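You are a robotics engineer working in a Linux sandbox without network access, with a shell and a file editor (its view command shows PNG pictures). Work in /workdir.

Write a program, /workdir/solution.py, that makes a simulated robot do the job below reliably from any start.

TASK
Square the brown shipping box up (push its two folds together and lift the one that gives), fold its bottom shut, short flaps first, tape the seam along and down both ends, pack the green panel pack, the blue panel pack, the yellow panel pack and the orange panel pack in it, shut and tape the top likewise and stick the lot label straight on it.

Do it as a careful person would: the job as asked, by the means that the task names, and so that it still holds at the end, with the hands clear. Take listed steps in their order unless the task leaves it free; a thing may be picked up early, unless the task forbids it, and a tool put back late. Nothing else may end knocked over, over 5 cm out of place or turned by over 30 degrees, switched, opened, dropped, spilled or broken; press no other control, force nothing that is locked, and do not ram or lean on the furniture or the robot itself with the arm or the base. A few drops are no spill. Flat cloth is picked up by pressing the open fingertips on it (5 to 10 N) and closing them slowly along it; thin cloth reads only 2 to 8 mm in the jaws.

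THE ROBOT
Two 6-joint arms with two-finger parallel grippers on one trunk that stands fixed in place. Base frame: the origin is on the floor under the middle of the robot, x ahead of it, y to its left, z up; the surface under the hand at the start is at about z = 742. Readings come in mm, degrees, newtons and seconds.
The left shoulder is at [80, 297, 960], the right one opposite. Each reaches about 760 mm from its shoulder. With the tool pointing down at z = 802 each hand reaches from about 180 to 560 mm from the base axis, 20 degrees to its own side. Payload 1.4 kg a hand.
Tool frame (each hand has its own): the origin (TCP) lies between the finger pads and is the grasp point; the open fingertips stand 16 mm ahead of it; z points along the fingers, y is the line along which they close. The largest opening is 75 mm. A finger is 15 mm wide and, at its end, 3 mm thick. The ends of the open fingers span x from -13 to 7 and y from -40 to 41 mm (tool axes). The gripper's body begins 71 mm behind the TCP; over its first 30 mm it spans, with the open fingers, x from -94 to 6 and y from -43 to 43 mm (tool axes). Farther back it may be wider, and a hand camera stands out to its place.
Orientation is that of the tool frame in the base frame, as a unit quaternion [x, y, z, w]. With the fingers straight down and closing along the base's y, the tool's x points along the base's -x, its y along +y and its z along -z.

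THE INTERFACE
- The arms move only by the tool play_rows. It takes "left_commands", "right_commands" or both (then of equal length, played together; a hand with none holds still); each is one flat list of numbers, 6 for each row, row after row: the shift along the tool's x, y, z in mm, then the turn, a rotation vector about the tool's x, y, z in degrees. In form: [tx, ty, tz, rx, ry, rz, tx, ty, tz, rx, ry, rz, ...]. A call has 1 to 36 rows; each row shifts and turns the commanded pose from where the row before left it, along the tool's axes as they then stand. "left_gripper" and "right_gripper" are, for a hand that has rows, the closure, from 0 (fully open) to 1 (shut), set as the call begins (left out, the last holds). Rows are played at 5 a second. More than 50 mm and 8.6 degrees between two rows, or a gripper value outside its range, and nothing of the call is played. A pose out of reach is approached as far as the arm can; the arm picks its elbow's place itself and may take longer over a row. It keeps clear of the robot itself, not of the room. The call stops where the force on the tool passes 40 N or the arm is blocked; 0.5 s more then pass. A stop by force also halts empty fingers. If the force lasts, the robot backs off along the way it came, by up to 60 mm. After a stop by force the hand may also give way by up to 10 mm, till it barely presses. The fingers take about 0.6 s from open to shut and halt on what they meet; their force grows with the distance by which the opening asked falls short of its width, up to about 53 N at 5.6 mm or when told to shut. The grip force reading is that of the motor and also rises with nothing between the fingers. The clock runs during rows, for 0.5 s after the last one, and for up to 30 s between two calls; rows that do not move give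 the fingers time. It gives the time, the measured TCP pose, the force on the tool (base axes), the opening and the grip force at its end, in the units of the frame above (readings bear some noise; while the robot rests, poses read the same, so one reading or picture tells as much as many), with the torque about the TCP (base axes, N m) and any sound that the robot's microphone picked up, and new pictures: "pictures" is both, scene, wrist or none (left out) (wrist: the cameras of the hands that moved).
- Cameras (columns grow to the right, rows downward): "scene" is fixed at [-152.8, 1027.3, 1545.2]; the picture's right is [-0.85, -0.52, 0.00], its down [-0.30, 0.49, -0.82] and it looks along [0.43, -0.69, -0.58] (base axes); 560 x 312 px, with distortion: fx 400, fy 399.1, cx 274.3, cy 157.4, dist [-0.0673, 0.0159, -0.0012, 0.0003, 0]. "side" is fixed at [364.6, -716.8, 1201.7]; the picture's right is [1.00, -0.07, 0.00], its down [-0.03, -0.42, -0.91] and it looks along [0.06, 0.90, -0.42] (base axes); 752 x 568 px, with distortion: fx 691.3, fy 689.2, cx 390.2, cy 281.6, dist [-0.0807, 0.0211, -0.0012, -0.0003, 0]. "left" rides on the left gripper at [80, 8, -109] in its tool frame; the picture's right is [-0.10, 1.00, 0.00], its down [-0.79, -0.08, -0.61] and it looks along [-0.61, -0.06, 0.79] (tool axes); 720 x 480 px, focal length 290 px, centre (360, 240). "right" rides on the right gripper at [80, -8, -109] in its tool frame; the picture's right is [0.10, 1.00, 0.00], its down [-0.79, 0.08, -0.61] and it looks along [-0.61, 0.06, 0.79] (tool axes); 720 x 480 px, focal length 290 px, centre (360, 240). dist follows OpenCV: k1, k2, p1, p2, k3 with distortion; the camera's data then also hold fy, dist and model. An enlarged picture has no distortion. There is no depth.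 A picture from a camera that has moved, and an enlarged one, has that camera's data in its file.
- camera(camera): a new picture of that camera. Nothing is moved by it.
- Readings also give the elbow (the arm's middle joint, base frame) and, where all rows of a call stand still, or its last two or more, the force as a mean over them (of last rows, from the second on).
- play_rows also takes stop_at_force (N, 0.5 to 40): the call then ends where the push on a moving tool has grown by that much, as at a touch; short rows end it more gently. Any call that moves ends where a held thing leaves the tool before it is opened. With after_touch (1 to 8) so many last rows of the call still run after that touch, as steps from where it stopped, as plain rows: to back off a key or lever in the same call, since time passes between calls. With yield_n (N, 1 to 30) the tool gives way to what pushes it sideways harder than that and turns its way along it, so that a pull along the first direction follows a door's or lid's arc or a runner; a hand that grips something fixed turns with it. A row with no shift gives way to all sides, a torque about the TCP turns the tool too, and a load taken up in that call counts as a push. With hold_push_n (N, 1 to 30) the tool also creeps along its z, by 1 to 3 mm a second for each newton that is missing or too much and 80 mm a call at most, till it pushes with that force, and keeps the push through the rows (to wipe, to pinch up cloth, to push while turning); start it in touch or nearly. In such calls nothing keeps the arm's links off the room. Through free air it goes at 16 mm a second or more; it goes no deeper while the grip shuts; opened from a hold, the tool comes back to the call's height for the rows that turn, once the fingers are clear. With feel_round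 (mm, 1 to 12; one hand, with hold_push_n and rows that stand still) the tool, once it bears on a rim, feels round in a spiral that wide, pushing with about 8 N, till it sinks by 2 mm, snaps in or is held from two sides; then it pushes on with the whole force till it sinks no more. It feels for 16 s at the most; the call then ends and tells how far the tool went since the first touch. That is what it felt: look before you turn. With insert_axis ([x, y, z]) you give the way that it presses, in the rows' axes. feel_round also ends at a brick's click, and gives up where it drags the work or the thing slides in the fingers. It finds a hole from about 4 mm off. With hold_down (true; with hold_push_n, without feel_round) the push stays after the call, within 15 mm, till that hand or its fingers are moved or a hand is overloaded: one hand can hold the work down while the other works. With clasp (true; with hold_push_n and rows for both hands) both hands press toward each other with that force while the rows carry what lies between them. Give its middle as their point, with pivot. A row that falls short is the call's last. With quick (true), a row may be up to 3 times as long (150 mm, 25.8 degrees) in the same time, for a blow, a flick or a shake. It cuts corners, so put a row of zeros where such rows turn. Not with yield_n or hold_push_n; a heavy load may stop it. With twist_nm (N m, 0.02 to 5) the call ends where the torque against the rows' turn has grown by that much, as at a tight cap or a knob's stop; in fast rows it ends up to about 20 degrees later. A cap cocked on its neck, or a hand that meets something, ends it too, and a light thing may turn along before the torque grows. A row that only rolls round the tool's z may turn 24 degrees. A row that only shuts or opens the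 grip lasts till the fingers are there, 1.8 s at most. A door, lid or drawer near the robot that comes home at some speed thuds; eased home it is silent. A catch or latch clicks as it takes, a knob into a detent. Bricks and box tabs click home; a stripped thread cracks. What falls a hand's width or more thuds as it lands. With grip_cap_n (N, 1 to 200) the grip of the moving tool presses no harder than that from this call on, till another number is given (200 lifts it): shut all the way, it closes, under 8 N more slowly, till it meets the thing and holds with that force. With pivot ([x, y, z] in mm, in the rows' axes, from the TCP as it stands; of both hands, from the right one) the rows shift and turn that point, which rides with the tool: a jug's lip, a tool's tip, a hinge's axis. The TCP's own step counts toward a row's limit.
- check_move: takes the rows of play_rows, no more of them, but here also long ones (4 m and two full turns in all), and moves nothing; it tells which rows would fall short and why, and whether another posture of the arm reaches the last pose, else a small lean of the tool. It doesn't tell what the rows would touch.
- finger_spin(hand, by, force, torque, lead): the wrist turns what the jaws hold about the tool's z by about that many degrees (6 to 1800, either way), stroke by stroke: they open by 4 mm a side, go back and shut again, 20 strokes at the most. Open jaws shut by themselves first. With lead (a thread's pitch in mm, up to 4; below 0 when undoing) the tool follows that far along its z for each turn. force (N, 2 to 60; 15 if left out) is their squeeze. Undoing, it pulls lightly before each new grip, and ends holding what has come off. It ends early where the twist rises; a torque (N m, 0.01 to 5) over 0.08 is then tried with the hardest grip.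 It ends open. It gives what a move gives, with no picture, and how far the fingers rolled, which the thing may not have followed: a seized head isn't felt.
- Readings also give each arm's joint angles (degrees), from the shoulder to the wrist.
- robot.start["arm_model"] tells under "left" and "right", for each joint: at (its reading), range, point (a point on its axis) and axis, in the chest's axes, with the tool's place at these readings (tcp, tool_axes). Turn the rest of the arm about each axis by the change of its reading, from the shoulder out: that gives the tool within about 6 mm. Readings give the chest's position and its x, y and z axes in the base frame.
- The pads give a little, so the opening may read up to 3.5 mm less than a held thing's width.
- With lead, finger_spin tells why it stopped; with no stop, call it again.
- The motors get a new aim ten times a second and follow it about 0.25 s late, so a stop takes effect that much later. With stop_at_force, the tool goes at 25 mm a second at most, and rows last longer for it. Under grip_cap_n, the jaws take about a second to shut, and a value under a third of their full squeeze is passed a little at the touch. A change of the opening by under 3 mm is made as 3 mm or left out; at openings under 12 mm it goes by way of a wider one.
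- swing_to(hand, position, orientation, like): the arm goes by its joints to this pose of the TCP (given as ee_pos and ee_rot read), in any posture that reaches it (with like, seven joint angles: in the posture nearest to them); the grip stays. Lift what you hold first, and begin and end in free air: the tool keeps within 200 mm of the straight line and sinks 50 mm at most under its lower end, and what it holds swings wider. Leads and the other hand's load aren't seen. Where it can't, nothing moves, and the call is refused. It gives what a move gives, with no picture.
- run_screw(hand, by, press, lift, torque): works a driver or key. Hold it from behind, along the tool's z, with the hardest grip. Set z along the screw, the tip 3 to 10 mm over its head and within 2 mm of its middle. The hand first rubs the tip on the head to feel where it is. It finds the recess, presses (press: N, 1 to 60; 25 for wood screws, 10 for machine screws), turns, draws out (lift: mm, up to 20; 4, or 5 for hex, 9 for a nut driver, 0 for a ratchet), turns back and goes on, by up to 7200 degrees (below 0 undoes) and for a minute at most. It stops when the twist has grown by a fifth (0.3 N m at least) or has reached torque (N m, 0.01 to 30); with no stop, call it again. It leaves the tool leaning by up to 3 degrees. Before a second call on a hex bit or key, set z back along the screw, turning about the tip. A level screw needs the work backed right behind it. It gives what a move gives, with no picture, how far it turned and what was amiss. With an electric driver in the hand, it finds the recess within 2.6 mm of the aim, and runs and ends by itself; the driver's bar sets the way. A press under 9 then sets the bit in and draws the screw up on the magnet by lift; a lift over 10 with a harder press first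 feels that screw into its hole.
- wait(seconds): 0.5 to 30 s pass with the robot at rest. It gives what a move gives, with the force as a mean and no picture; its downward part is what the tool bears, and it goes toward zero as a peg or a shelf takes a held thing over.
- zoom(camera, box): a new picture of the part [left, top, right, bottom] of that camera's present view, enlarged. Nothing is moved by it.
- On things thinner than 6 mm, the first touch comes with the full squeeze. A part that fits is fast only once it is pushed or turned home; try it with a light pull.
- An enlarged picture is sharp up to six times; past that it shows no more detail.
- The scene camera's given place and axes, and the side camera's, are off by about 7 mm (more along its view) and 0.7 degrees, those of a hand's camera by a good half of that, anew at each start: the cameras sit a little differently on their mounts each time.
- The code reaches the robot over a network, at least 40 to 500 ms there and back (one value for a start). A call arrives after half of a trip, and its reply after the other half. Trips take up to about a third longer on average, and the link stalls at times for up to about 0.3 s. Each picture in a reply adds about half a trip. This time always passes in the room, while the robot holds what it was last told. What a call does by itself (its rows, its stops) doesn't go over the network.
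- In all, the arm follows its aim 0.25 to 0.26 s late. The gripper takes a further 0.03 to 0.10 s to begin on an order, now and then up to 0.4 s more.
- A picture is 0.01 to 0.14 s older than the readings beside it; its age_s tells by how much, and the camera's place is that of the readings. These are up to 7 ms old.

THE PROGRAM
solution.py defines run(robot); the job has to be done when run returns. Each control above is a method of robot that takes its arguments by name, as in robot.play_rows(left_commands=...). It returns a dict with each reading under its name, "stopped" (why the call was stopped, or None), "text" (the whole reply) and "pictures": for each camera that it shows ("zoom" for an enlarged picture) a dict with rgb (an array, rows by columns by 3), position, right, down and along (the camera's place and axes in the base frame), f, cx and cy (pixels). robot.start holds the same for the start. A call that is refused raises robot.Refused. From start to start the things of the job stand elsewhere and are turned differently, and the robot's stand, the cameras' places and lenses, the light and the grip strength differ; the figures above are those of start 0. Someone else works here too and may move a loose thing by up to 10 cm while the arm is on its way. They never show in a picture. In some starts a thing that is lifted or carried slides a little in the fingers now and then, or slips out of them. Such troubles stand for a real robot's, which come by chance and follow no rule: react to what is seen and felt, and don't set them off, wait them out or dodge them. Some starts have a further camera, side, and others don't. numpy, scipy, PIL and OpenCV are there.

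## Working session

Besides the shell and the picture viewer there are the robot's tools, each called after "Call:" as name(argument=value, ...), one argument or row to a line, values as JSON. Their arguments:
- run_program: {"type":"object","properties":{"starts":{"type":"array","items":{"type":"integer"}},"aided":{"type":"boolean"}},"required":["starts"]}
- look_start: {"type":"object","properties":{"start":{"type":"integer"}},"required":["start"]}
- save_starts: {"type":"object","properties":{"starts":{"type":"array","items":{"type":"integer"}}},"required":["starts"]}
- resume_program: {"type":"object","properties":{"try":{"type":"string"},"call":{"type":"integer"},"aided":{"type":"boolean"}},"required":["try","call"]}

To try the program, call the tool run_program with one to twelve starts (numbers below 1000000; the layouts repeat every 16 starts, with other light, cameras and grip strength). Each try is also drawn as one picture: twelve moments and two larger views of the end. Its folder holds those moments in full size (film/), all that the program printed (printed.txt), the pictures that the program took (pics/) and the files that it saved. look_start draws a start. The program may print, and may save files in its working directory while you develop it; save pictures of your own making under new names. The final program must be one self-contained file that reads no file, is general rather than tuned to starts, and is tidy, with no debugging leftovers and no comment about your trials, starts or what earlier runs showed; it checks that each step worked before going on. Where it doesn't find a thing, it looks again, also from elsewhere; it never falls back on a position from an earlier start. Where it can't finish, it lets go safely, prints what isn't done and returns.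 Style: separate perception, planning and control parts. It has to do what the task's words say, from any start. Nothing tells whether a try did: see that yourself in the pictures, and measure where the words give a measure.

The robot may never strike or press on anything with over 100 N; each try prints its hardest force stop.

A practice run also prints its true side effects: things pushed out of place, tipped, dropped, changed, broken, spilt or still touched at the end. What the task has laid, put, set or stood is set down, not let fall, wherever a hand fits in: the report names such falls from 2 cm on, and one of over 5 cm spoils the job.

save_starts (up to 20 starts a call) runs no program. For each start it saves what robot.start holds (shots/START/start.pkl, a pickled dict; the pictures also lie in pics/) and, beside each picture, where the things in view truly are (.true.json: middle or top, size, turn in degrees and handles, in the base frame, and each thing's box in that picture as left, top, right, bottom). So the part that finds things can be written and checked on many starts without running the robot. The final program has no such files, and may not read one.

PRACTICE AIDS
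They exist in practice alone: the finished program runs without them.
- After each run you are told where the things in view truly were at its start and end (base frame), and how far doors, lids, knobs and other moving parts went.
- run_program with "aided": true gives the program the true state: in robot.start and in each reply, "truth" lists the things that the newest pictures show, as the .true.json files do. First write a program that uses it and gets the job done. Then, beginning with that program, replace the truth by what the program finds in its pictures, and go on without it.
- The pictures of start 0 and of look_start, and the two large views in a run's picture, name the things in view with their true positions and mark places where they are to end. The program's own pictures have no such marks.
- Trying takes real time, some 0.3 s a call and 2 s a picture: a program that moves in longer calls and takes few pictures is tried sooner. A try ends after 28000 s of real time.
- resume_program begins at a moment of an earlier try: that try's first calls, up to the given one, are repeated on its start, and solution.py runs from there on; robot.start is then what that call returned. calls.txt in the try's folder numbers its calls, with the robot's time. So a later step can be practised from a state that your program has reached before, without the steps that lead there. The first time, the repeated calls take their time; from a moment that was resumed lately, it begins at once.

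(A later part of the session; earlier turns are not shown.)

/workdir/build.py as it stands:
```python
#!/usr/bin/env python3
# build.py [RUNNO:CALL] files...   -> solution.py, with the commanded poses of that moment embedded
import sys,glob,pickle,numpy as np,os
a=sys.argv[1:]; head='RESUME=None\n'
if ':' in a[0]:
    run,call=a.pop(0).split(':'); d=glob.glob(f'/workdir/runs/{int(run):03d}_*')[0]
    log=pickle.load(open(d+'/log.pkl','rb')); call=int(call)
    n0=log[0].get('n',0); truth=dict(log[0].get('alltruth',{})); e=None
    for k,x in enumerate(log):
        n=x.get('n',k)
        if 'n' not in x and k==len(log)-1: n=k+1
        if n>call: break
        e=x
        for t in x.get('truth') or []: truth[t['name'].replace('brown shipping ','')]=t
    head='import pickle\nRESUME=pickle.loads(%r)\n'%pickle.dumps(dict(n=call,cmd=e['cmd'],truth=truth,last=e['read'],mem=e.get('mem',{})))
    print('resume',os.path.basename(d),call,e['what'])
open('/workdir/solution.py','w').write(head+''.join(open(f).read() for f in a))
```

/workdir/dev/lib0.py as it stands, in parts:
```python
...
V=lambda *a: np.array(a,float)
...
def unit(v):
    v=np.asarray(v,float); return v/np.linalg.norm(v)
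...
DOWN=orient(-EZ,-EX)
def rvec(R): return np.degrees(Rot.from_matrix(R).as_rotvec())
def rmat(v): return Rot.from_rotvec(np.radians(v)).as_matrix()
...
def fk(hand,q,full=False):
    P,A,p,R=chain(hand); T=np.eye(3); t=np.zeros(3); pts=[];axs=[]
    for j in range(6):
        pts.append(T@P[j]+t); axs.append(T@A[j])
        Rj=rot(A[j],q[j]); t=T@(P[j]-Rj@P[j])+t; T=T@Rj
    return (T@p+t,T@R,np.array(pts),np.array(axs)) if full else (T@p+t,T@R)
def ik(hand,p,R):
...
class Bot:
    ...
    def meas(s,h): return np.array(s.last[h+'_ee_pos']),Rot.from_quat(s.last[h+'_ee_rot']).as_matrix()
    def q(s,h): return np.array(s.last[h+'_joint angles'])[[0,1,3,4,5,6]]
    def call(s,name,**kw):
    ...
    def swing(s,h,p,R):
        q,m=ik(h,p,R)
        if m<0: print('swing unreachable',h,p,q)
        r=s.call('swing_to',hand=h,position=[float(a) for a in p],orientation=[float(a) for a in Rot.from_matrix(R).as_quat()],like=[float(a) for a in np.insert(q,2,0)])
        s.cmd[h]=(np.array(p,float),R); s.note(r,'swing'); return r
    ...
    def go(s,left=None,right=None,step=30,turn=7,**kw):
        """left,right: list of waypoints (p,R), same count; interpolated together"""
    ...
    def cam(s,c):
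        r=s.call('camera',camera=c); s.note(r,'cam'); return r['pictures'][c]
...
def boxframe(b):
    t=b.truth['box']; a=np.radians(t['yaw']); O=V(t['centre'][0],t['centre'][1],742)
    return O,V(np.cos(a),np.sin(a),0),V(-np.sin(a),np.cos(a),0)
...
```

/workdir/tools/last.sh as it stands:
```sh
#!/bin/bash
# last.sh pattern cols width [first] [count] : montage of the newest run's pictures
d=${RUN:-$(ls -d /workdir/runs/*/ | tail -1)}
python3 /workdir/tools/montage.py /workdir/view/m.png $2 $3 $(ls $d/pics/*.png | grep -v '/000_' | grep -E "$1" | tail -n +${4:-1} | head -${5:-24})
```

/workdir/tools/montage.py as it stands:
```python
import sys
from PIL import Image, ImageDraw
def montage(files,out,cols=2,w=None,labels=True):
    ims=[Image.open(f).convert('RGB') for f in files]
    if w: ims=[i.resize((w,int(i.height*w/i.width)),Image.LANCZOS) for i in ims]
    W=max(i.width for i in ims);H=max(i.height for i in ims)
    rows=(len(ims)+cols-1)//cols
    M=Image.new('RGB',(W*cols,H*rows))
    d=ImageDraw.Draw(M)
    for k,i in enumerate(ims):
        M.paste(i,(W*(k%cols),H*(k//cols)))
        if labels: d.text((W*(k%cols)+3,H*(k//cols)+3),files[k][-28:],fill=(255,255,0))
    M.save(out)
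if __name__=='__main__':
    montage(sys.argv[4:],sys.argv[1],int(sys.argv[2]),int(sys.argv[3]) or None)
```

Call:
resume_program(
  try="005_start0",
  call=25,
  aided=true,
)

```text
start 0: the program ran to its end; ended at 78 s after 20 calls; force stops 0; side effects: lot carton left is still touched; picture: runs/006_start0/film.png
truly, at the start (base frame, mm): brown shipping box middle [430.0, 105.0, 744.0], turned -94.0 degrees; green panel pack middle [298.0, 418.0, 760.0], turned -43.0 degrees; brown shipping box inside top [385.0, 108.0, 820.0], turned -94.0 degrees; blue panel pack middle [335.0, 299.0, 760.0], turned 27.0 degrees; yellow panel pack middle [322.0, -218.0, 761.0], turned -16.0 degrees; orange panel pack middle [494.0, -202.0, 760.0], turned 10.0 degrees; lot label middle [397.0, 425.0, 815.0], turned -84.0 degrees; brown shipping box back bottom flap middle [330.0, -38.0, 753.0], turned to 0.0 degrees (shut 90.0, open 0.0); brown shipping box right bottom flap middle [331.0, -73.0, 746.0], turned to -0.0 degrees (shut 90.0, open 0.0); brown shipping box back wall middle [418.0, -45.0, 753.0], turned to 178.0 degrees (shut 90.0, open 0.0); brown shipping box right wall middle [415.0, -80.0, 746.0], turned to 2.0 degrees (shut 90.0, open 0.0); brown shipping box front bottom flap middle [341.0, 112.0, 744.0], turned to 0.0 degrees (shut 90.0, open 0.0); brown shipping box left bottom flap middle [348.0, 147.0, 750.0], turned to 0.0 degrees (shut 90.0, open 0.0); brown shipping box left wall middle [433.0, 140.0, 750.0], turned to 2.0 degrees (shut 90.0, open 0.0); brown shipping box back top flap middle [507.0, -52.0, 753.0], turned to 0.0 degrees (shut 90.0, open 0.0); label feeder middle [434.0, 429.0, 777.0], turned -84.0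 degrees
truly, at the end (base frame, mm): brown shipping box middle [422.0, 122.0, 744.0], turned -97.0 degrees; green panel pack middle [298.0, 418.0, 760.0], turned -43.0 degrees; brown shipping box inside top [378.0, 128.0, 821.0], turned -97.0 degrees; blue panel pack middle [335.0, 299.0, 760.0], turned 27.0 degrees; yellow panel pack middle [322.0, -218.0, 761.0], turned -16.0 degrees; orange panel pack middle [494.0, -202.0, 760.0], turned 10.0 degrees; lot label middle [397.0, 425.0, 815.0], turned -84.0 degrees; brown shipping box right wall middle [403.0, -30.0, 807.0], turned to 56.3 degrees (shut 90.0, open 0.0); brown shipping box left wall middle [431.0, 192.0, 810.0], turned to 56.3 degrees (shut 90.0, open 0.0); brown shipping box right top flap middle [487.0, -40.0, 807.0], turned to -0.0 degrees (shut 90.0, open 0.0); brown shipping box left top flap middle [515.0, 181.0, 809.0], turned to 1.3 degrees (shut 90.0, open 0.0); brown shipping box left bottom flap middle [346.0, 202.0, 809.0], turned to 1.4 degrees (shut 90.0, open 0.0); brown shipping box right bottom flap middle [319.0, -19.0, 807.0], turned to -0.0 degrees (shut 90.0, open 0.0); brown shipping box back wall middle [412.0, 40.0, 872.0], turned to 123.7 degrees (shut 90.0, open 0.0); brown shipping box back top flap middle [500.0, 29.0, 873.0], turned to -0.5 degrees (shut 90.0, open 0.0); brown shipping box front top flap middle [510.0, 111.0, 744.0], turned to 0.1 degrees (shut 90.0, open 0.0)
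truly, parts that move: brown shipping box back bottom flap turns from 90 (shut) to 0 (open) degrees: 0 at the start, 0 to 0 on the way, 0 at the end; brown shipping box right bottom flap turns from 90 (shut) to 0 (open) degrees: -0 at the start, -0 to -0 on the way, -0 at the end; brown shipping box back wall turns from 90 (shut) to 0 (open) degrees: 178 at the start, 64.7 to 178 on the way, 123.7 at the end; brown shipping box right wall turns from 90 (shut) to 0 (open) degrees: 2 at the start, 2 to 115.3 on the way, 56.3 at the end; brown shipping box front bottom flap turns from 90 (shut) to 0 (open) degrees: 0 at the start, 0 to 1.3 on the way, 1.3 at the end; brown shipping box left bottom flap turns from 90 (shut) to 0 (open) degrees: 0 at the start, 0 to 1.4 on the way, 1.4 at the end; brown shipping box left wall turns from 90 (shut) to 0 (open) degrees: 2 at the start, 2 to 115.3 on the way, 56.3 at the end; brown shipping box back top flap turns from 90 (shut) to 0 (open) degrees: 0 at the start, -0.5 to 0 on the way, -0.5 at the end
': 0, 'right T': 0} [[429.0, 112.0, 744.0], -95.0, 0]
[33] t=48.3 95 | l [441.9 241.4 763.8] lag[-2.5 -8.1 -3.9] F[0.6 4.5 1.9] w0.0 | r [427.5  14.2 914.5] lag[ -4.1 -10.3 -32.7] F[-0.9 -1.7  6.5] w0.0
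     {'back B': 0, 'right B': 0, 'back wall': 83, 'right wall': 97, 'front B': 0, 'left B': 0, 'left wall': 97, 'back T': 0, 'left T': 0, 'front T': 0, 'right T': 0} [[430.0, 119.0, 746.0], -94.0, 1]
[35] t=51.4 back | l [441.8 241.3 763.8] lag[-2.4 -8.  -3.9] F[-0.2  3.9  3.8] w0.0 | r [418.8 -94.5 846.9] lag[-2.4 -0.7 -1.3] F[0.6 0.3 0.6] w0.0
     {'back B': 0, 'right B': 0, 'back wall': 133, 'right wall': 47, 'front B': 0, 'left B': 0, 'left wall': 47, 'back T': 0, 'left T': 0, 'front T': 0, 'right T': 0} [[430.0, 119.0, 744.0], -94.0, 0]
[37] t=54.9 110 | l [441.8 241.4 763.8] lag[-2.4 -8.1 -3.9] F[0.3 3.1 2.1] w0.0 | r [425.6  28.9 872.6] lag[-0.   6.8  2.1] F[-1.4 -2.5 -0.1] w0.0
     {'back B': 0, 'right B': 0, 'back wall': 72, 'right wall': 108, 'front B': 0, 'left B': 0, 'left wall': 108, 'back T': 0, 'left T': 0, 'front T': 0, 'right T': 0} [[431.0, 118.0, 746.0], -93.0, 1]
[39] t=58.6 back | l [441.8 241.3 763.8] lag[-2.4 -8.  -3.9] F[-0.8  1.9  2.9] w0.0 | r [418.6 -94.2 847.1] lag[-2.2 -1.  -1.5] F[0.7 0.4 0.4] w0.0
     {'back B': 0, 'right B': 0, 'back wall': 132, 'right wall': 48, 'front B': 0, 'left B': 0, 'left wall': 48, 'back T': 0, 'left T': 0, 'front T': 0, 'right T': 0} [[431.0, 118.0, 744.0], -94.0, 0]
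[41] t=62.6 125 | l [442.6 243.7 763.6] lag[ -3.2 -10.4  -3.7] F[0.9 5.  0.9] w0.0 | r [436.9  42.5 859. ] lag[-9.3 22.   0.7] F[-3.1 -8.4  5.3] w0.0
     {'back B': 0, 'right B': 0, 'back wall': 65, 'right wall': 115, 'front B': 1, 'left B': 1, 'left wall': 115, 'back T': 0, 'left T': 6, 'front T': 0, 'right T': 0} [[421.0, 122.0, 746.0], -98.0, 1]
[43] t=66.9 back | l [442.6 243.6 763.7] lag[ -3.2 -10.3  -3.8] F[0.3 4.3 3. ] w0.0 | r [419.1 -93.7 846.9] lag[-2.7 -1.5 -1.3] F[0.4 0.3 0.1] w0.0
     {'back B': 0, 'right B': 0, 'back wall': 124, 'right wall': 56, 'front B': 1, 'left B': 1, 'left wall': 56, 'back T': 0, 'left T': 1, 'front T': 0, 'right T': 0} [[422.0, 123.0, 744.0], -97.0, 0]
[45] t=66.9 wait | l [442.6 243.6 763.7] lag[ -3.2 -10.3  -3.8] F[0.3 4.3 3. ] w0.0 | r [419.1 -93.7 846.9] lag[-2.7 -1.5 -1.3] F[0.4 0.3 0.1] w0.0
     {'back B': 0, 'right B': 0, 'back wall': 124, 'right wall': 56, 'front B': 1, 'left B': 1, 'left wall': 56, 'back T': 0, 'left T': 1, 'front T': 0, 'right T': 0} [[422.0, 122.0, 744.0], -97.0, 0]
```

```bash
cd /workdir; tools/last.sh 'side' 5 380
```

```text
(no output)
```

View /workdir/view/m.png

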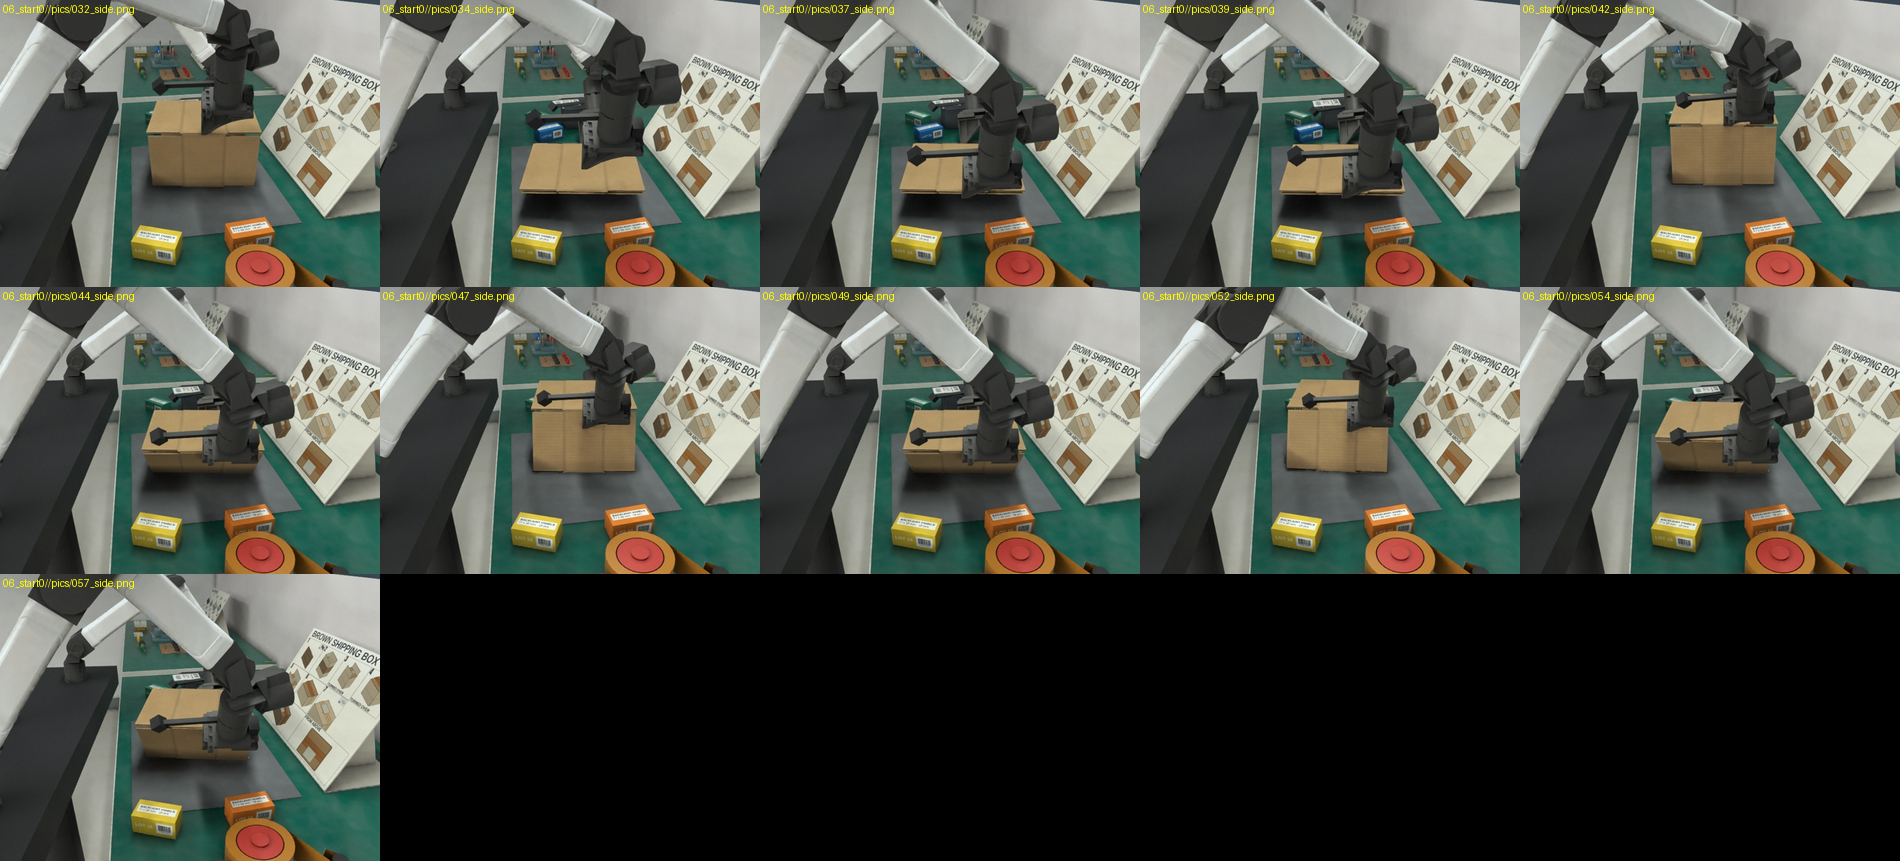

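```bash
cd /workdir; head -6 runs/006_start0/printed.txt | cut -c1-200; cat runs/006_start0/calls.txt | tail -22 | tr '\n' ';'
```

```text
[27] t=41.7 release | l [440.2 234.6 762.6] lag[-1.8 -9.6 -3.6] F[0.7 4.6 5.4] w0.0 | r [ 415.1 -140.4  890.6] lag[-2.3 -0.8  3.9] F[ 1.6 -1.   0.4] w0.0
     {'back B': 0, 'right B': 0, 'back wall': 153, 'right wall': 27, 'front B': 0, 'left B': 0, 'left wall': 27, 'back T': 0, 'left T': 0, 'front T': 0, 'right T': 0} [[430.0, 114.0, 744.0], -95.0, 0]
[29] t=43.2 free | l [440.2 234.6 762.6] lag[-1.8 -9.6 -3.6] F[0.4 4.8 6.3] w0.0 | r [ 415.1 -150.7  830.9] lag[-2.7 -2.4 -1.4] F[-0.1 -0.4  1.8] w0.0
     {'back B': 0, 'right B': 0, 'back wall': 153, 'right wall': 27, 'front B': 0, 'left B': 0, 'left wall': 27, 'back T': 0, 'left T': 0, 'front T': 0, 'right T': 0} [[430.0, 114.0, 744.0], -95.0, 0]
[31] t=44.5 tilt | l [442.  235.  763.7] lag[-2.6 -1.7 -3.8] F[-1.3 -0.8  0.7] w0.0 | r [ 415.3 -151.2  831.2] lag[-2.9 -1.9 -1.7] F[0.  0.4 0.5] w0.0
     {'back B': 0, 'right B': 0, 'back wall': 153, 'right wall': 27, 'front B': 0, 'left B': 0, 'left wall': 27, 'back T': 0, 'left T': 0, 'front T': 0, 'right T': 0} [[429.0, 112.0, 744.0], -95.0, 0]
24 37.3 s play_rows;25 37.5 s camera;26 41.7 s play_rows;27 41.8 s camera;28 43.2 s play_rows;29 43.3 s camera;30 44.5 s play_rows;31 44.6 s camera;32 48.3 s play_rows;33 48.5 s camera;34 51.4 s play_rows;35 51.5 s camera;36 54.9 s play_rows;37 55.0 s camera;38 58.6 s play_rows;39 58.7 s camera;40 62.6 s play_rows;41 62.8 s camera;42 66.9 s play_rows;43 67.2 s camera;44 77.9 s wait;45 78.1 s camera;
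```

```bash
cd /workdir
cat > dev/cal1.py <<'EOF'
def main(b):
    O,u,v=boxframe(b); C=O+u*75
    rng=np.random.default_rng(5)
    park={'left':(V(220,480,980),DOWN),'right':(V(220,-480,980),DOWN)}
    for h in park: b.swing(h,*park[h])
    for h in('right','left'):
        s=1 if h=='left' else -1; poses=[]
        while len(poses)<42:
            q=rng.uniform([-10,-30,30,-60,30,-110],[75,70,140,85,150,110])
            p,R,pts,_=fk(h,q,True); cam=p+R@V(80,8*s,-109); al=R@V(-.61,-.06*s,.79); dn=R@V(-.79,-.08*s,-.61)
            d=C-cam; dist=np.linalg.norm(d); d/=dist
            if not(270<dist<480) or d[2]>-.62 or d@unit(al-.38*dn)<.965: continue
            body=np.array([p,cam,p+R@V(-94,0,-80),*pts[3:]])
            if body[:,2].min()<860 or body[:,0].max()>C[0]+130 or body[:,0].min()<190 or (s*body[:,1]).min()<-170: continue
            poses.append((q,p,R))
        cur=b.q(h)
        while poses:
            k=int(np.argmin([np.abs(x[0]-cur).max() for x in poses])); q,p,R=poses.pop(k)
            n=int(np.abs(q-cur).max()/5)+2
            path=[fk(h,cur+(q-cur)*(i+1)/n) for i in range(n)]
            b.go(**{h:path+[path[-1]]*2},step=45,turn=8,pictures='wrist'); cur=q
        b.swing(h,*park[h])
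    b.cam('scene')
EOF
./build.py dev/lib0.py dev/cal1.py
```

```text
(no output)
```

Call:
run_program(
  starts=[0,5],
  aided=true,
)

```text
start 0: the program ran to its end; ended at 235 s after 89 calls; force stops 0; side effects: none; picture: runs/007_start0/film.png
truly, at the start (base frame, mm): brown shipping box middle [430.0, 105.0, 744.0], turned -94.0 degrees; green panel pack middle [298.0, 418.0, 760.0], turned -43.0 degrees; brown shipping box inside top [385.0, 108.0, 820.0], turned -94.0 degrees; blue panel pack middle [335.0, 299.0, 760.0], turned 27.0 degrees; yellow panel pack middle [322.0, -218.0, 761.0], turned -16.0 degrees; orange panel pack middle [494.0, -202.0, 760.0], turned 10.0 degrees; lot label middle [397.0, 425.0, 815.0], turned -84.0 degrees; brown shipping box back bottom flap middle [330.0, -38.0, 753.0], turned to 0.0 degrees (shut 90.0, open 0.0); brown shipping box right bottom flap middle [331.0, -73.0, 746.0], turned to -0.0 degrees (shut 90.0, open 0.0); brown shipping box back wall middle [418.0, -45.0, 753.0], turned to 178.0 degrees (shut 90.0, open 0.0); brown shipping box right wall middle [415.0, -80.0, 746.0], turned to 2.0 degrees (shut 90.0, open 0.0); brown shipping box front bottom flap middle [341.0, 112.0, 744.0], turned to 0.0 degrees (shut 90.0, open 0.0); brown shipping box left bottom flap middle [348.0, 147.0, 750.0], turned to 0.0 degrees (shut 90.0, open 0.0); brown shipping box left wall middle [433.0, 140.0, 750.0], turned to 2.0 degrees (shut 90.0, open 0.0); brown shipping box back top flap middle [507.0, -52.0, 753.0], turned to 0.0 degrees (shut 90.0, open 0.0); label feeder middle [434.0, 429.0, 777.0], turned -84.0 degrees
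truly, at the end (base frame, mm): green panel pack middle [298.0, 418.0, 760.0], turned -43.0 degrees; brown shipping box inside top [385.0, 108.0, 820.0], turned -94.0 degrees; blue panel pack middle [335.0, 299.0, 760.0], turned 27.0 degrees; yellow panel pack middle [322.0, -218.0, 761.0], turned -16.0 degrees; orange panel pack middle [494.0, -202.0, 760.0], turned 10.0 degrees; lot label middle [397.0, 425.0, 815.0], turned -84.0 degrees; label feeder middle [434.0, 429.0, 777.0], turned -84.0 degrees; red tape gun middle [452.0, -332.0, 769.0], turned 6.0 degrees; brown shipping box left bottom flap middle [348.0, 147.0, 750.0], turned to 0.0 degrees (shut 90.0, open 0.0)
truly, parts that move: brown shipping box back bottom flap turns from 90 (shut) to 0 (open) degrees: 0 at the start, 0 to 0 on the way, 0 at the end; brown shipping box right bottom flap turns from 90 (shut) to 0 (open) degrees: -0 at the start, -0 to -0 on the way, -0 at the end; brown shipping box back wall turns from 90 (shut) to 0 (open) degrees: 178 at the start, 178 to 178 on the way, 178 at the end; brown shipping box right wall turns from 90 (shut) to 0 (open) degrees: 2 at the start, 2 to 2 on the way, 2 at the end; brown shipping box front bottom flap turns from 90 (shut) to 0 (open) degrees: 0 at the start, 0 to 0 on the way, 0 at the end; brown shipping box left bottom flap turns from 90 (shut) to 0 (open) degrees: 0 at the start, 0 to 0 on the way, 0 at the end; brown shipping box left wall turns from 90 (shut) to 0 (open) degrees: 2 at the start, 2 to 2 on the way, 2 at the end; brown shipping box back top flap turns from 90 (shut) to 0 (open) degrees: 0 at the start, 0 to 0 on the way, 0 at the end

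start 5: the program ran to its end; ended at 241 s after 89 calls; force stops 0; side effects: none; picture: runs/007_start5/film.png
truly, at the start (base frame, mm): brown shipping box middle [485.0, 28.0, 744.0], turned -90.0 degrees; green panel pack middle [349.0, 305.0, 760.0], turned 62.0 degrees; brown shipping box inside top [441.0, 28.0, 820.0], turned -90.0 degrees; blue panel pack middle [552.0, 241.0, 760.0], turned -32.0 degrees; yellow panel pack middle [434.0, -283.0, 761.0], turned 116.0 degrees; orange panel pack middle [535.0, -287.0, 760.0], turned 172.0 degrees; lot label middle [458.0, 355.0, 815.0], turned -66.0 degrees; brown shipping box back bottom flap middle [397.0, -122.0, 753.0], turned to 0.0 degrees (shut 90.0, open 0.0); brown shipping box right bottom flap middle [401.0, -157.0, 746.0], turned to -0.0 degrees (shut 90.0, open 0.0); brown shipping box front bottom flap middle [397.0, 28.0, 744.0], turned to 0.0 degrees (shut 90.0, open 0.0); brown shipping box back wall middle [486.0, -122.0, 753.0], turned to 178.0 degrees (shut 90.0, open 0.0); label feeder middle [493.0, 371.0, 777.0], turned -66.0 degrees; brown shipping box left bottom flap middle [400.0, 63.0, 750.0], turned to 0.0 degrees (shut 90.0, open 0.0); brown shipping box right wall middle [486.0, -157.0, 746.0], turned to 2.0 degrees (shut 90.0, open 0.0); brown shipping box left wall middle [485.0, 63.0, 750.0], turned to 2.0 degrees (shut 90.0, open 0.0); brown shipping box back top flap middle [575.0, -121.0, 753.0], turned to 0.0 degrees (shut 90.0, open 0.0)
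truly, at the end (base frame, mm): brown shipping box middle [485.0, 28.0, 744.0], turned -90.0 degrees; green panel pack middle [349.0, 305.0, 760.0], turned 62.0 degrees; brown shipping box inside top [441.0, 28.0, 820.0], turned -90.0 degrees; blue panel pack middle [552.0, 241.0, 760.0], turned -32.0 degrees; yellow panel pack middle [434.0, -283.0, 761.0], turned 116.0 degrees; orange panel pack middle [535.0, -287.0, 760.0], turned 172.0 degrees; lot label middle [458.0, 355.0, 815.0], turned -66.0 degrees; label feeder middle [493.0, 371.0, 777.0], turned -66.0 degrees; red tape gun middle [551.0, -429.0, 769.0], turned 10.0 degrees; brown shipping box right bottom flap middle [401.0, -157.0, 746.0], turned to -0.0 degrees (shut 90.0, open 0.0); brown shipping box back bottom flap middle [397.0, -122.0, 753.0], turned to 0.0 degrees (shut 90.0, open 0.0)
truly, parts that move: brown shipping box back bottom flap turns from 90 (shut) to 0 (open) degrees: 0 at the start, 0 to 0 on the way, 0 at the end; brown shipping box right bottom flap turns from 90 (shut) to 0 (open) degrees: -0 at the start, -0 to -0 on the way, -0 at the end; brown shipping box front bottom flap turns from 90 (shut) to 0 (open) degrees: 0 at the start, 0 to 0 on the way, 0 at the end; brown shipping box back wall turns from 90 (shut) to 0 (open) degrees: 178 at the start, 178 to 178 on the way, 178 at the end; brown shipping box left bottom flap turns from 90 (shut) to 0 (open) degrees: 0 at the start, 0 to 0 on the way, 0 at the end; brown shipping box right wall turns from 90 (shut) to 0 (open) degrees: 2 at the start, 2 to 2 on the way, 2 at the end; brown shipping box left wall turns from 90 (shut) to 0 (open) degrees: 2 at the start, 2 to 2 on the way, 2 at the end; brown shipping box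 back top flap turns from 90 (shut) to 0 (open) degrees: 0 at the start, 0 to 0 on the way, 0 at the end
```

```bash
cd /workdir; ls runs; tools/last.sh '[05]_right|[05]_left' 6 300 1 18
```

```text
002_start0
003_start0
004_start0
005_start0
006_start0
007_start0
007_start5
```

View /workdir/view/m.png

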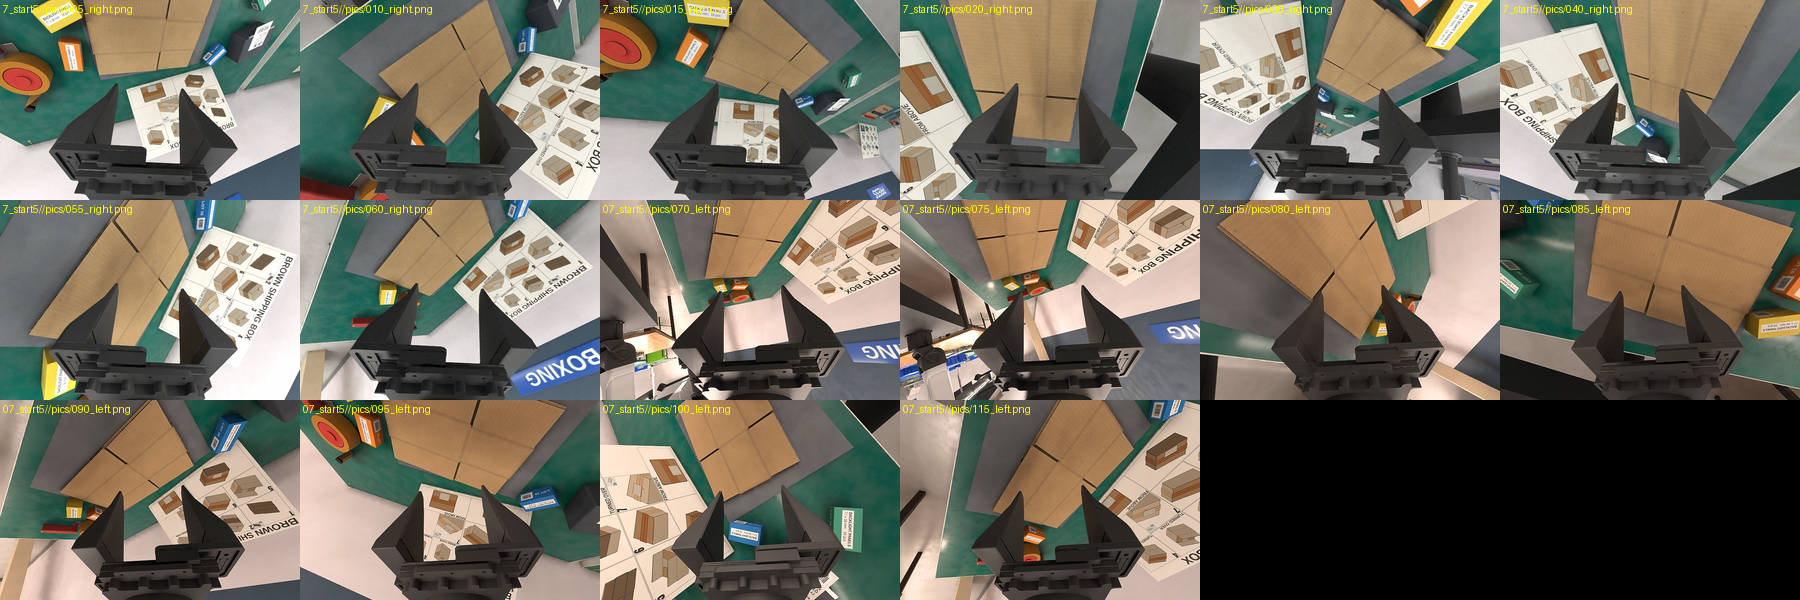

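```bash
cd /workdir; cat > tools/sfm.py <<'EOF'
import sys,cv2,itertools
RESUME=None
exec(open('/workdir/dev/lib0.py').read())
import scipy.sparse as sp, scipy.sparse.linalg as spl
run=sys.argv[1]
log=pickle.load(open(f'/workdir/runs/{run}/log.pkl','rb'))
views=[]
for e in log:
    for h in('left','right'):
        p=(e.get('pictures') or {}).get(h)
        if p is not None:
            rd=e['read']
            views.append(dict(h=h,rgb=p['rgb'],c=np.array(p['position']),R=np.column_stack([p['right'],p['down'],p['along']]),f=p['f'],q=np.array(rd[h+'_joint angles'])[[0,1,3,4,5,6]],tp=np.array(rd[h+'_ee_pos']),tR=Rot.from_quat(rd[h+'_ee_rot']).as_matrix(),cmd=e['cmd'][h],F=rd[h+'_force']))
del log
masks={}
for h in('left','right'):
    g=np.array([v['rgb'].max(2) for v in views if v['h']==h]); m=(np.percentile(g,85,axis=0)<125).astype(np.uint8)
    m[:150]=0
    masks[h]=1-cv2.dilate(m,np.ones((15,15),np.uint8))
sift=cv2.SIFT_create(1500,contrastThreshold=.015)
for v in views:
    v['R']=Rot.from_matrix(v['R']).as_matrix()
    g=cv2.cvtColor(v['rgb'],cv2.COLOR_RGB2GRAY); k,d=sift.detectAndCompute(g,masks[v['h']]*255)
    v['uv']=np.array([x.pt for x in k])+.25; d=np.sqrt(d/d.sum(1,keepdims=True)); v['d']=d.astype(np.float32)
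    v['x']=(v['uv']-[360,240])/v['f']
N=len(views); off=np.cumsum([0]+[len(v['x']) for v in views]); par=np.arange(off[-1])
def find(a):
    while par[a]!=a: par[a]=par[par[a]]; a=par[a]
    return a
for i,j in itertools.combinations(range(N),2):
    a,b=views[i],views[j]; S=a['d']@b['d'].T; best=S.argmax(1); top=np.partition(S,-2,axis=1)[:,-2:]
    dd=np.sqrt(np.maximum(2-2*top,1e-9)); ok=(dd[:,1]<.75*dd[:,0])&(S.argmax(0)[best]==np.arange(len(best)))
    ia=np.nonzero(ok)[0]; ib=best[ia]
    if len(ia)<15: continue
    ra=np.c_[a['x'][ia],np.ones(len(ia))]@a['R'].T; rb=np.c_[b['x'][ib],np.ones(len(ia))]@b['R'].T
    t=b['c']-a['c']; n=np.cross(t,ra); n/=np.linalg.norm(n,axis=1)[:,None]; g=np.abs((n*rb).sum(1))/np.linalg.norm(rb,axis=1)<.2
    ia,ib=ia[g],ib[g]
    if len(ia)<15: continue
    E,m=cv2.findEssentialMat(a['x'][ia],b['x'][ib],np.eye(3),cv2.RANSAC,.999,1./290)
    if m is None or m.sum()<15: continue
    for x,y in zip(ia[m[:,0]>0],ib[m[:,0]>0]): par[find(off[i]+x)]=find(off[j]+y)
root=np.array([find(a) for a in range(off[-1])]); vi=np.repeat(np.arange(N),np.diff(off)); X2=np.vstack([v['x'] for v in views])
order=np.argsort(root); groups=np.split(order,np.nonzero(np.diff(root[order]))[0]+1)
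C=np.array([v['c'] for v in views]); Rs=np.array([v['R'] for v in views]); C0=C.copy(); R0=Rs.copy()
P=[];oi=[];op=[];ox=[]
for g in groups:
    if len(g)<3 or len(set(vi[g]))<.8*len(g): continue
    r=np.einsum('nij,nj->ni',Rs[vi[g]],np.c_[X2[g],np.ones(len(g))]); r/=np.linalg.norm(r,axis=1)[:,None]
    M=np.eye(3)-r[:,:,None]*r[:,None,:]; A=M.sum(0)
    if np.linalg.eigvalsh(A)[0]<.01*len(g): continue
    p=np.linalg.solve(A,np.einsum('nij,nj->i',M,C[vi[g]]))
    if ((p-C[vi[g]])*r).sum(1).min()<80: continue
    oi+=list(vi[g]); op+=[len(P)]*len(g); ox+=list(X2[g]); P.append(p)
P=np.array(P);oi=np.array(oi);op=np.array(op);ox=np.array(ox); print(N,len(P),len(oi))
def skew(v):
    z=np.zeros(len(v)); return np.stack([z,-v[:,2],v[:,1],v[:,2],z,-v[:,0],-v[:,1],v[:,0],z],1).reshape(-1,3,3)
for it,sc in enumerate([30,20,10,10,5,5,3,3,2,2,1,1,.7,.7,.7,.5,.5,.5,.5,.5]):
    d=P[op]-C[oi]; xc=np.einsum('nji,nj->ni',Rs[oi],d); z=np.maximum(xc[:,2],20)
    r=(xc[:,:2]/z[:,None]-ox)*290; e=np.linalg.norm(r,axis=1); w=1/np.sqrt(1+(e/sc)**2)/.5
    Jp=np.zeros((len(z),2,3)); Jp[:,0,0]=Jp[:,1,1]=1/z; Jp[:,:,2]=-xc[:,:2]/z[:,None]**2; Jp=290*Jp@Rs[oi].transpose(0,2,1)*w[:,None,None]
    Jc=np.concatenate([-Jp,Jp@skew(d)],2); n=len(z)
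    rows=np.arange(2*n).reshape(n,2,1)
    A=sp.csr_matrix((Jc.ravel(),(np.broadcast_to(rows,(n,2,6)).ravel(),np.broadcast_to((oi*6)[:,None,None]+np.arange(6),(n,2,6)).ravel())),shape=(2*n,6*N))
    B=sp.csr_matrix((Jp.ravel(),(np.broadcast_to(rows,(n,2,3)).ravel(),np.broadcast_to((op*3)[:,None,None]+np.arange(3),(n,2,3)).ravel())),shape=(2*n,3*len(P)))
    Hp=np.zeros((len(P),3,3)); np.add.at(Hp,op,Jp.transpose(0,2,1)@Jp); Hi=sp.bsr_matrix((np.linalg.inv(Hp+1e-4*np.eye(3)),np.arange(len(P)),np.arange(len(P)+1))).tocsr()
    rw=(r*w[:,None]).ravel(); W=np.tile([1/15**2]*3+[1/.1**2]*3,N)
    pr=np.c_[C-C0,Rot.from_matrix(Rs@R0.transpose(0,2,1)).as_rotvec()].ravel()
    AB=A.T@B; S=(A.T@A-AB@Hi@AB.T).toarray()+np.diag(W); gb=B.T@rw
    dc=-np.linalg.solve(S,A.T@rw-AB@(Hi@gb)+W*pr); dp=-Hi@(gb+AB.T@dc)
    dc=dc.reshape(N,6); C+=dc[:,:3]; Rs=Rot.from_rotvec(dc[:,3:]).as_matrix()@Rs; P+=dp.reshape(-1,3)
print('median err',np.median(e),(e<1.5).mean())
for i,v in enumerate(views):
    v['C']=C[i];v['Rs']=Rs[i];v['nobs']=int(((oi==i)&(e<1.5)).sum()); del v['d']
good=np.bincount(op,e<1.5)>=3
pickle.dump(dict(views=views,P=P[good],masks=masks),open(f'/workdir/view/sfm_{run}.pkl','wb'))
print([v['nobs'] for v in views])
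EOF
(python3 tools/sfm.py 007_start0 & python3 tools/sfm.py 007_start5; wait)
```

```text
86 1521 12580
median err 0.3589259096716739 0.7977742448330684
[45, 85, 181, 204, 160, 168, 127, 187, 193, 140, 140, 186, 167, 113, 71, 142, 81, 145, 156, 76, 88, 185, 111, 106, 65, 62, 104, 137, 174, 200, 88, 23, 9, 107, 176, 237, 172, 209, 227, 190, 22, 14, 251, 123, 22, 120, 115, 155, 157, 51, 138, 164, 146, 30, 49, 88, 30, 21, 0, 46, 26, 94, 22, 108, 151, 136, 191, 110, 97, 132, 77, 98, 83, 159, 158, 171, 110, 131, 65, 94, 76, 65, 83, 220, 97, 103]
86 1848 16754
median err 0.41050872097949587 0.8045839799450878
[69, 65, 121, 51, 102, 82, 123, 91, 133, 173, 138, 114, 211, 233, 256, 177, 72, 104, 108, 126, 125, 65, 253, 68, 178, 164, 128, 124, 186, 129, 134, 47, 105, 34, 112, 33, 134, 41, 48, 99, 82, 72, 83, 54, 189, 199, 328, 291, 373, 335, 277, 273, 206, 227, 199, 296, 145, 203, 303, 197, 232, 124, 55, 111, 101, 54, 99, 9, 217, 71, 123, 191, 192, 161, 190, 317, 316, 140, 101, 306, 214, 249, 310, 36, 226, 247]
```

```bash
cd /workdir; cat > tools/fitkin.py <<'EOF'
import sys
RESUME=None
exec(open('/workdir/dev/lib0.py').read())
from scipy.optimize import least_squares
np.set_printoptions(precision=2)
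def torques(h,q):
    p,R,P,A=fk(h,q,True); W=p-44*R[:,0]-166.25*R[:,2]
    ms=[(1,1.24,(P[1]+P[2])/2),(2,.85,(P[2]+P[3])/2),(3,.46,(P[3]+W)/2),(4,.35,W+10*R[:,2]),(5,.5,W+75*R[:,2]+8*R[:,0])]
    return np.array([sum(np.cross((c-P[j])/1000,V(0,0,-9.81*m))@A[j] for k,m,c in ms if k>=j) for j in range(6)])
for run in sys.argv[1:]:
    D=pickle.load(open(f'/workdir/view/sfm_{run}.pkl','rb')); vs=[v for v in D['views'] if v['nobs']>=60]
    for v in vs:
        v['q']=ik(v['h'],v['tp'],v['tR'])[0]; v['tau']=torques(v['h'],v['q'])
        v['mc']=v['tR'].T@(v['c']-v['tp']); v['mR']=v['tR'].T@v['R']
    print(run,'raw',np.median([np.linalg.norm(v['C']-v['c']) for v in vs]),np.median([np.linalg.norm(rvec(v['Rs']@v['R'].T)) for v in vs]))
    for mode in ('off','off+flex','off+flex+play','off+flex+play+mount','all'):
        def unpack(x,h):
            y=x[7:37] if h=='left' else x[37:]; return y[:6],y[6:12],y[12:18],y[18:24],y[24:30]
        def res(x,raw=False):
            G=rmat(x[:3]); out=[]
            for v in vs:
                o,k,bl,m,bs=unpack(x,v['h'])
                p,R=fk(v['h'],v['q']+o+k*v['tau']*('flex' in mode or mode=='all')+bl*np.tanh(v['tau']/.03)*('play' in mode or mode=='all'))
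                c=p+R@(v['mc']+m[:3]); Rc=R@rmat(m[3:])@v['mR']
                if mode=='all':
                    b0=V(60,300 if v['h']=='left' else -300,919); B=rmat(bs[3:]); c=B@(c-b0)+b0+bs[:3]; Rc=B@Rc
                C=G@(v['C']-V(400,0,740))*(1+x[6]/100)+V(400,0,740)+x[3:6]
                out.append(np.r_[C-c,rvec(G@v['Rs']@Rc.T)*5])
            out=np.array(out)
            if raw: return out
            mw=1/3 if 'mount' in mode or mode=='all' else 1/3
            pr=np.r_[[.1]*6,[.1]*6,[.1]*6,[.3]*3,([.3]*3 if 'mount' in mode or mode=='all' else [2]*3),[.2]*3,[.5]*3]
            return np.r_[out.ravel(),x[7:37]*pr,x[37:]*pr]
        r=least_squares(res,np.zeros(67),loss='soft_l1',max_nfev=8); o=res(r.x,True)
        print(mode,'pos',np.median(np.linalg.norm(o[:,:3],axis=1)).round(2),'rot',np.median(np.linalg.norm(o[:,3:],axis=1)/5).round(2),'gauge',r.x[:7])
        if mode in('off+flex+play+mount','all'):
            for h in('left','right'): print('  ',h,*unpack(r.x,h))
EOF
(python3 tools/fitkin.py 007_start0 > /tmp/a & python3 tools/fitkin.py 007_start5 > /tmp/b; wait; cat /tmp/a /tmp/b)
```

```text
007_start0 raw 10.488624061289277 4.905192216658584
off pos 4.7 rot 0.54 gauge [ 0.71 -0.56 -1.05  1.22 -2.17  0.23 -1.16]
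off+flex pos 6.13 rot 1.33 gauge [ 0.97 -0.24 -1.41  0.13 -0.39 -0.05 -0.39]
off+flex+play pos 5.75 rot 0.65 gauge [ 0.98 -0.53 -1.32  0.26 -0.79 -0.06 -0.57]
off+flex+play+mount pos 5.82 rot 0.67 gauge [ 0.98 -0.53 -1.32  0.26 -0.78 -0.05 -0.57]
   left [ 2.34 -0.83  0.03 -2.17  1.99 -2.21] [ 0.    0.15 -0.03  0.64  0.68  0.02] [-0.   -0.83  0.03  0.13  0.68  0.69] [-0.42 -0.12 -0.28 -0.29  0.6   2.4 ] [ 0.  0. -0. -0.  0. -0.]
   right [-0.1   1.32  0.12  2.43  0.43 -0.77] [ 0.   -0.21 -0.12  0.15  0.26  0.  ] [ 0.    1.32  0.12 -0.23  0.35 -0.03] [ 0.51 -0.4   0.38  0.05  0.16  0.04] [0. 0. 0. 0. 0. 0.]
all pos 6.39 rot 0.87 gauge [ 1.24 -0.27 -0.23 -0.05 -0.13 -0.06 -0.49]
   left [ 1.16 -0.37 -0.06 -0.76  0.81 -1.89] [ 0.    0.13 -0.27  0.    0.17  0.01] [ 0.   -0.37 -0.06 -0.1   0.55  0.15] [-0.05  0.02 -0.03 -0.38 -0.    1.83] [-0.18  0.15 -0.12  0.82 -0.82 -1.16]
   right [ 0.07  0.37  0.05  1.07  0.26 -0.63] [-0.   -0.04  0.15  0.33  0.07 -0.  ] [-0.    0.37  0.05  0.53  0.33 -0.12] [ 0.03 -0.05 -0.07  0.33  0.23 -0.53] [ 0.22 -0.02  0.18 -0.1   0.62  0.07]
007_start5 raw 8.318463667700463 3.9571295457101474
off pos 2.57 rot 0.25 gauge [ 0.56  0.73 -1.03 -5.27 -3.17 -2.11  1.76]
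off+flex pos 4.3 rot 0.52 gauge [ 0.74 -0.15 -1.03 -0.99 -0.5  -0.4   0.72]
off+flex+play pos 3.87 rot 0.55 gauge [ 0.68 -0.09 -0.85 -0.93 -0.52 -0.39  0.9 ]
off+flex+play+mount pos 3.93 rot 0.56 gauge [ 0.68 -0.09 -0.86 -0.92 -0.52 -0.39  0.89]
   left [ 1.03 -0.76 -0.2   0.12  0.77 -1.66] [ 0.    0.12  0.16 -0.08 -0.43  0.  ] [ 0.   -0.76 -0.2   0.41 -0.26 -0.07] [ 1.37 -0.2  -0.11 -0.04 -0.09  2.31] [-0.  0.  0. -0. -0. -0.]
   right [-1.09  0.74 -0.    2.91 -0.56 -1.  ] [ 0.   -0.15 -0.01 -0.23 -0.17 -0.01] [-0.    0.74 -0.    0.01 -0.31 -0.43] [-0.19 -0.33  0.66 -0.18  0.15 -0.25] [0. 0. 0. 0. 0. 0.]
all pos 2.53 rot 0.35 gauge [ 0.97 -0.77 -0.48 -0.91 -0.37 -0.04  1.39]
   left [ 0.38 -0.49 -0.06 -0.04 -0.41 -1.45] [ 0.    0.07  0.23 -0.08 -0.27 -0.  ] [ 0.   -0.49 -0.06  0.11 -0.02 -0.12] [ 1.72 -0.06  0.1  -0.3  -0.13  1.85] [ 0.1   0.3  -0.03  0.85 -2.17 -0.39]
   right [-0.64  0.24  0.12  2.36 -0.77 -1.33] [ 0.   -0.13  0.17 -0.46 -0.35 -0.01] [-0.    0.24  0.12  0.06 -0.47 -0.26] [ 0.04 -0.41  0.71 -0.1   0.03 -0.45] [ 0.81  0.07  0.07 -0.11 -0.17 -0.64]
```

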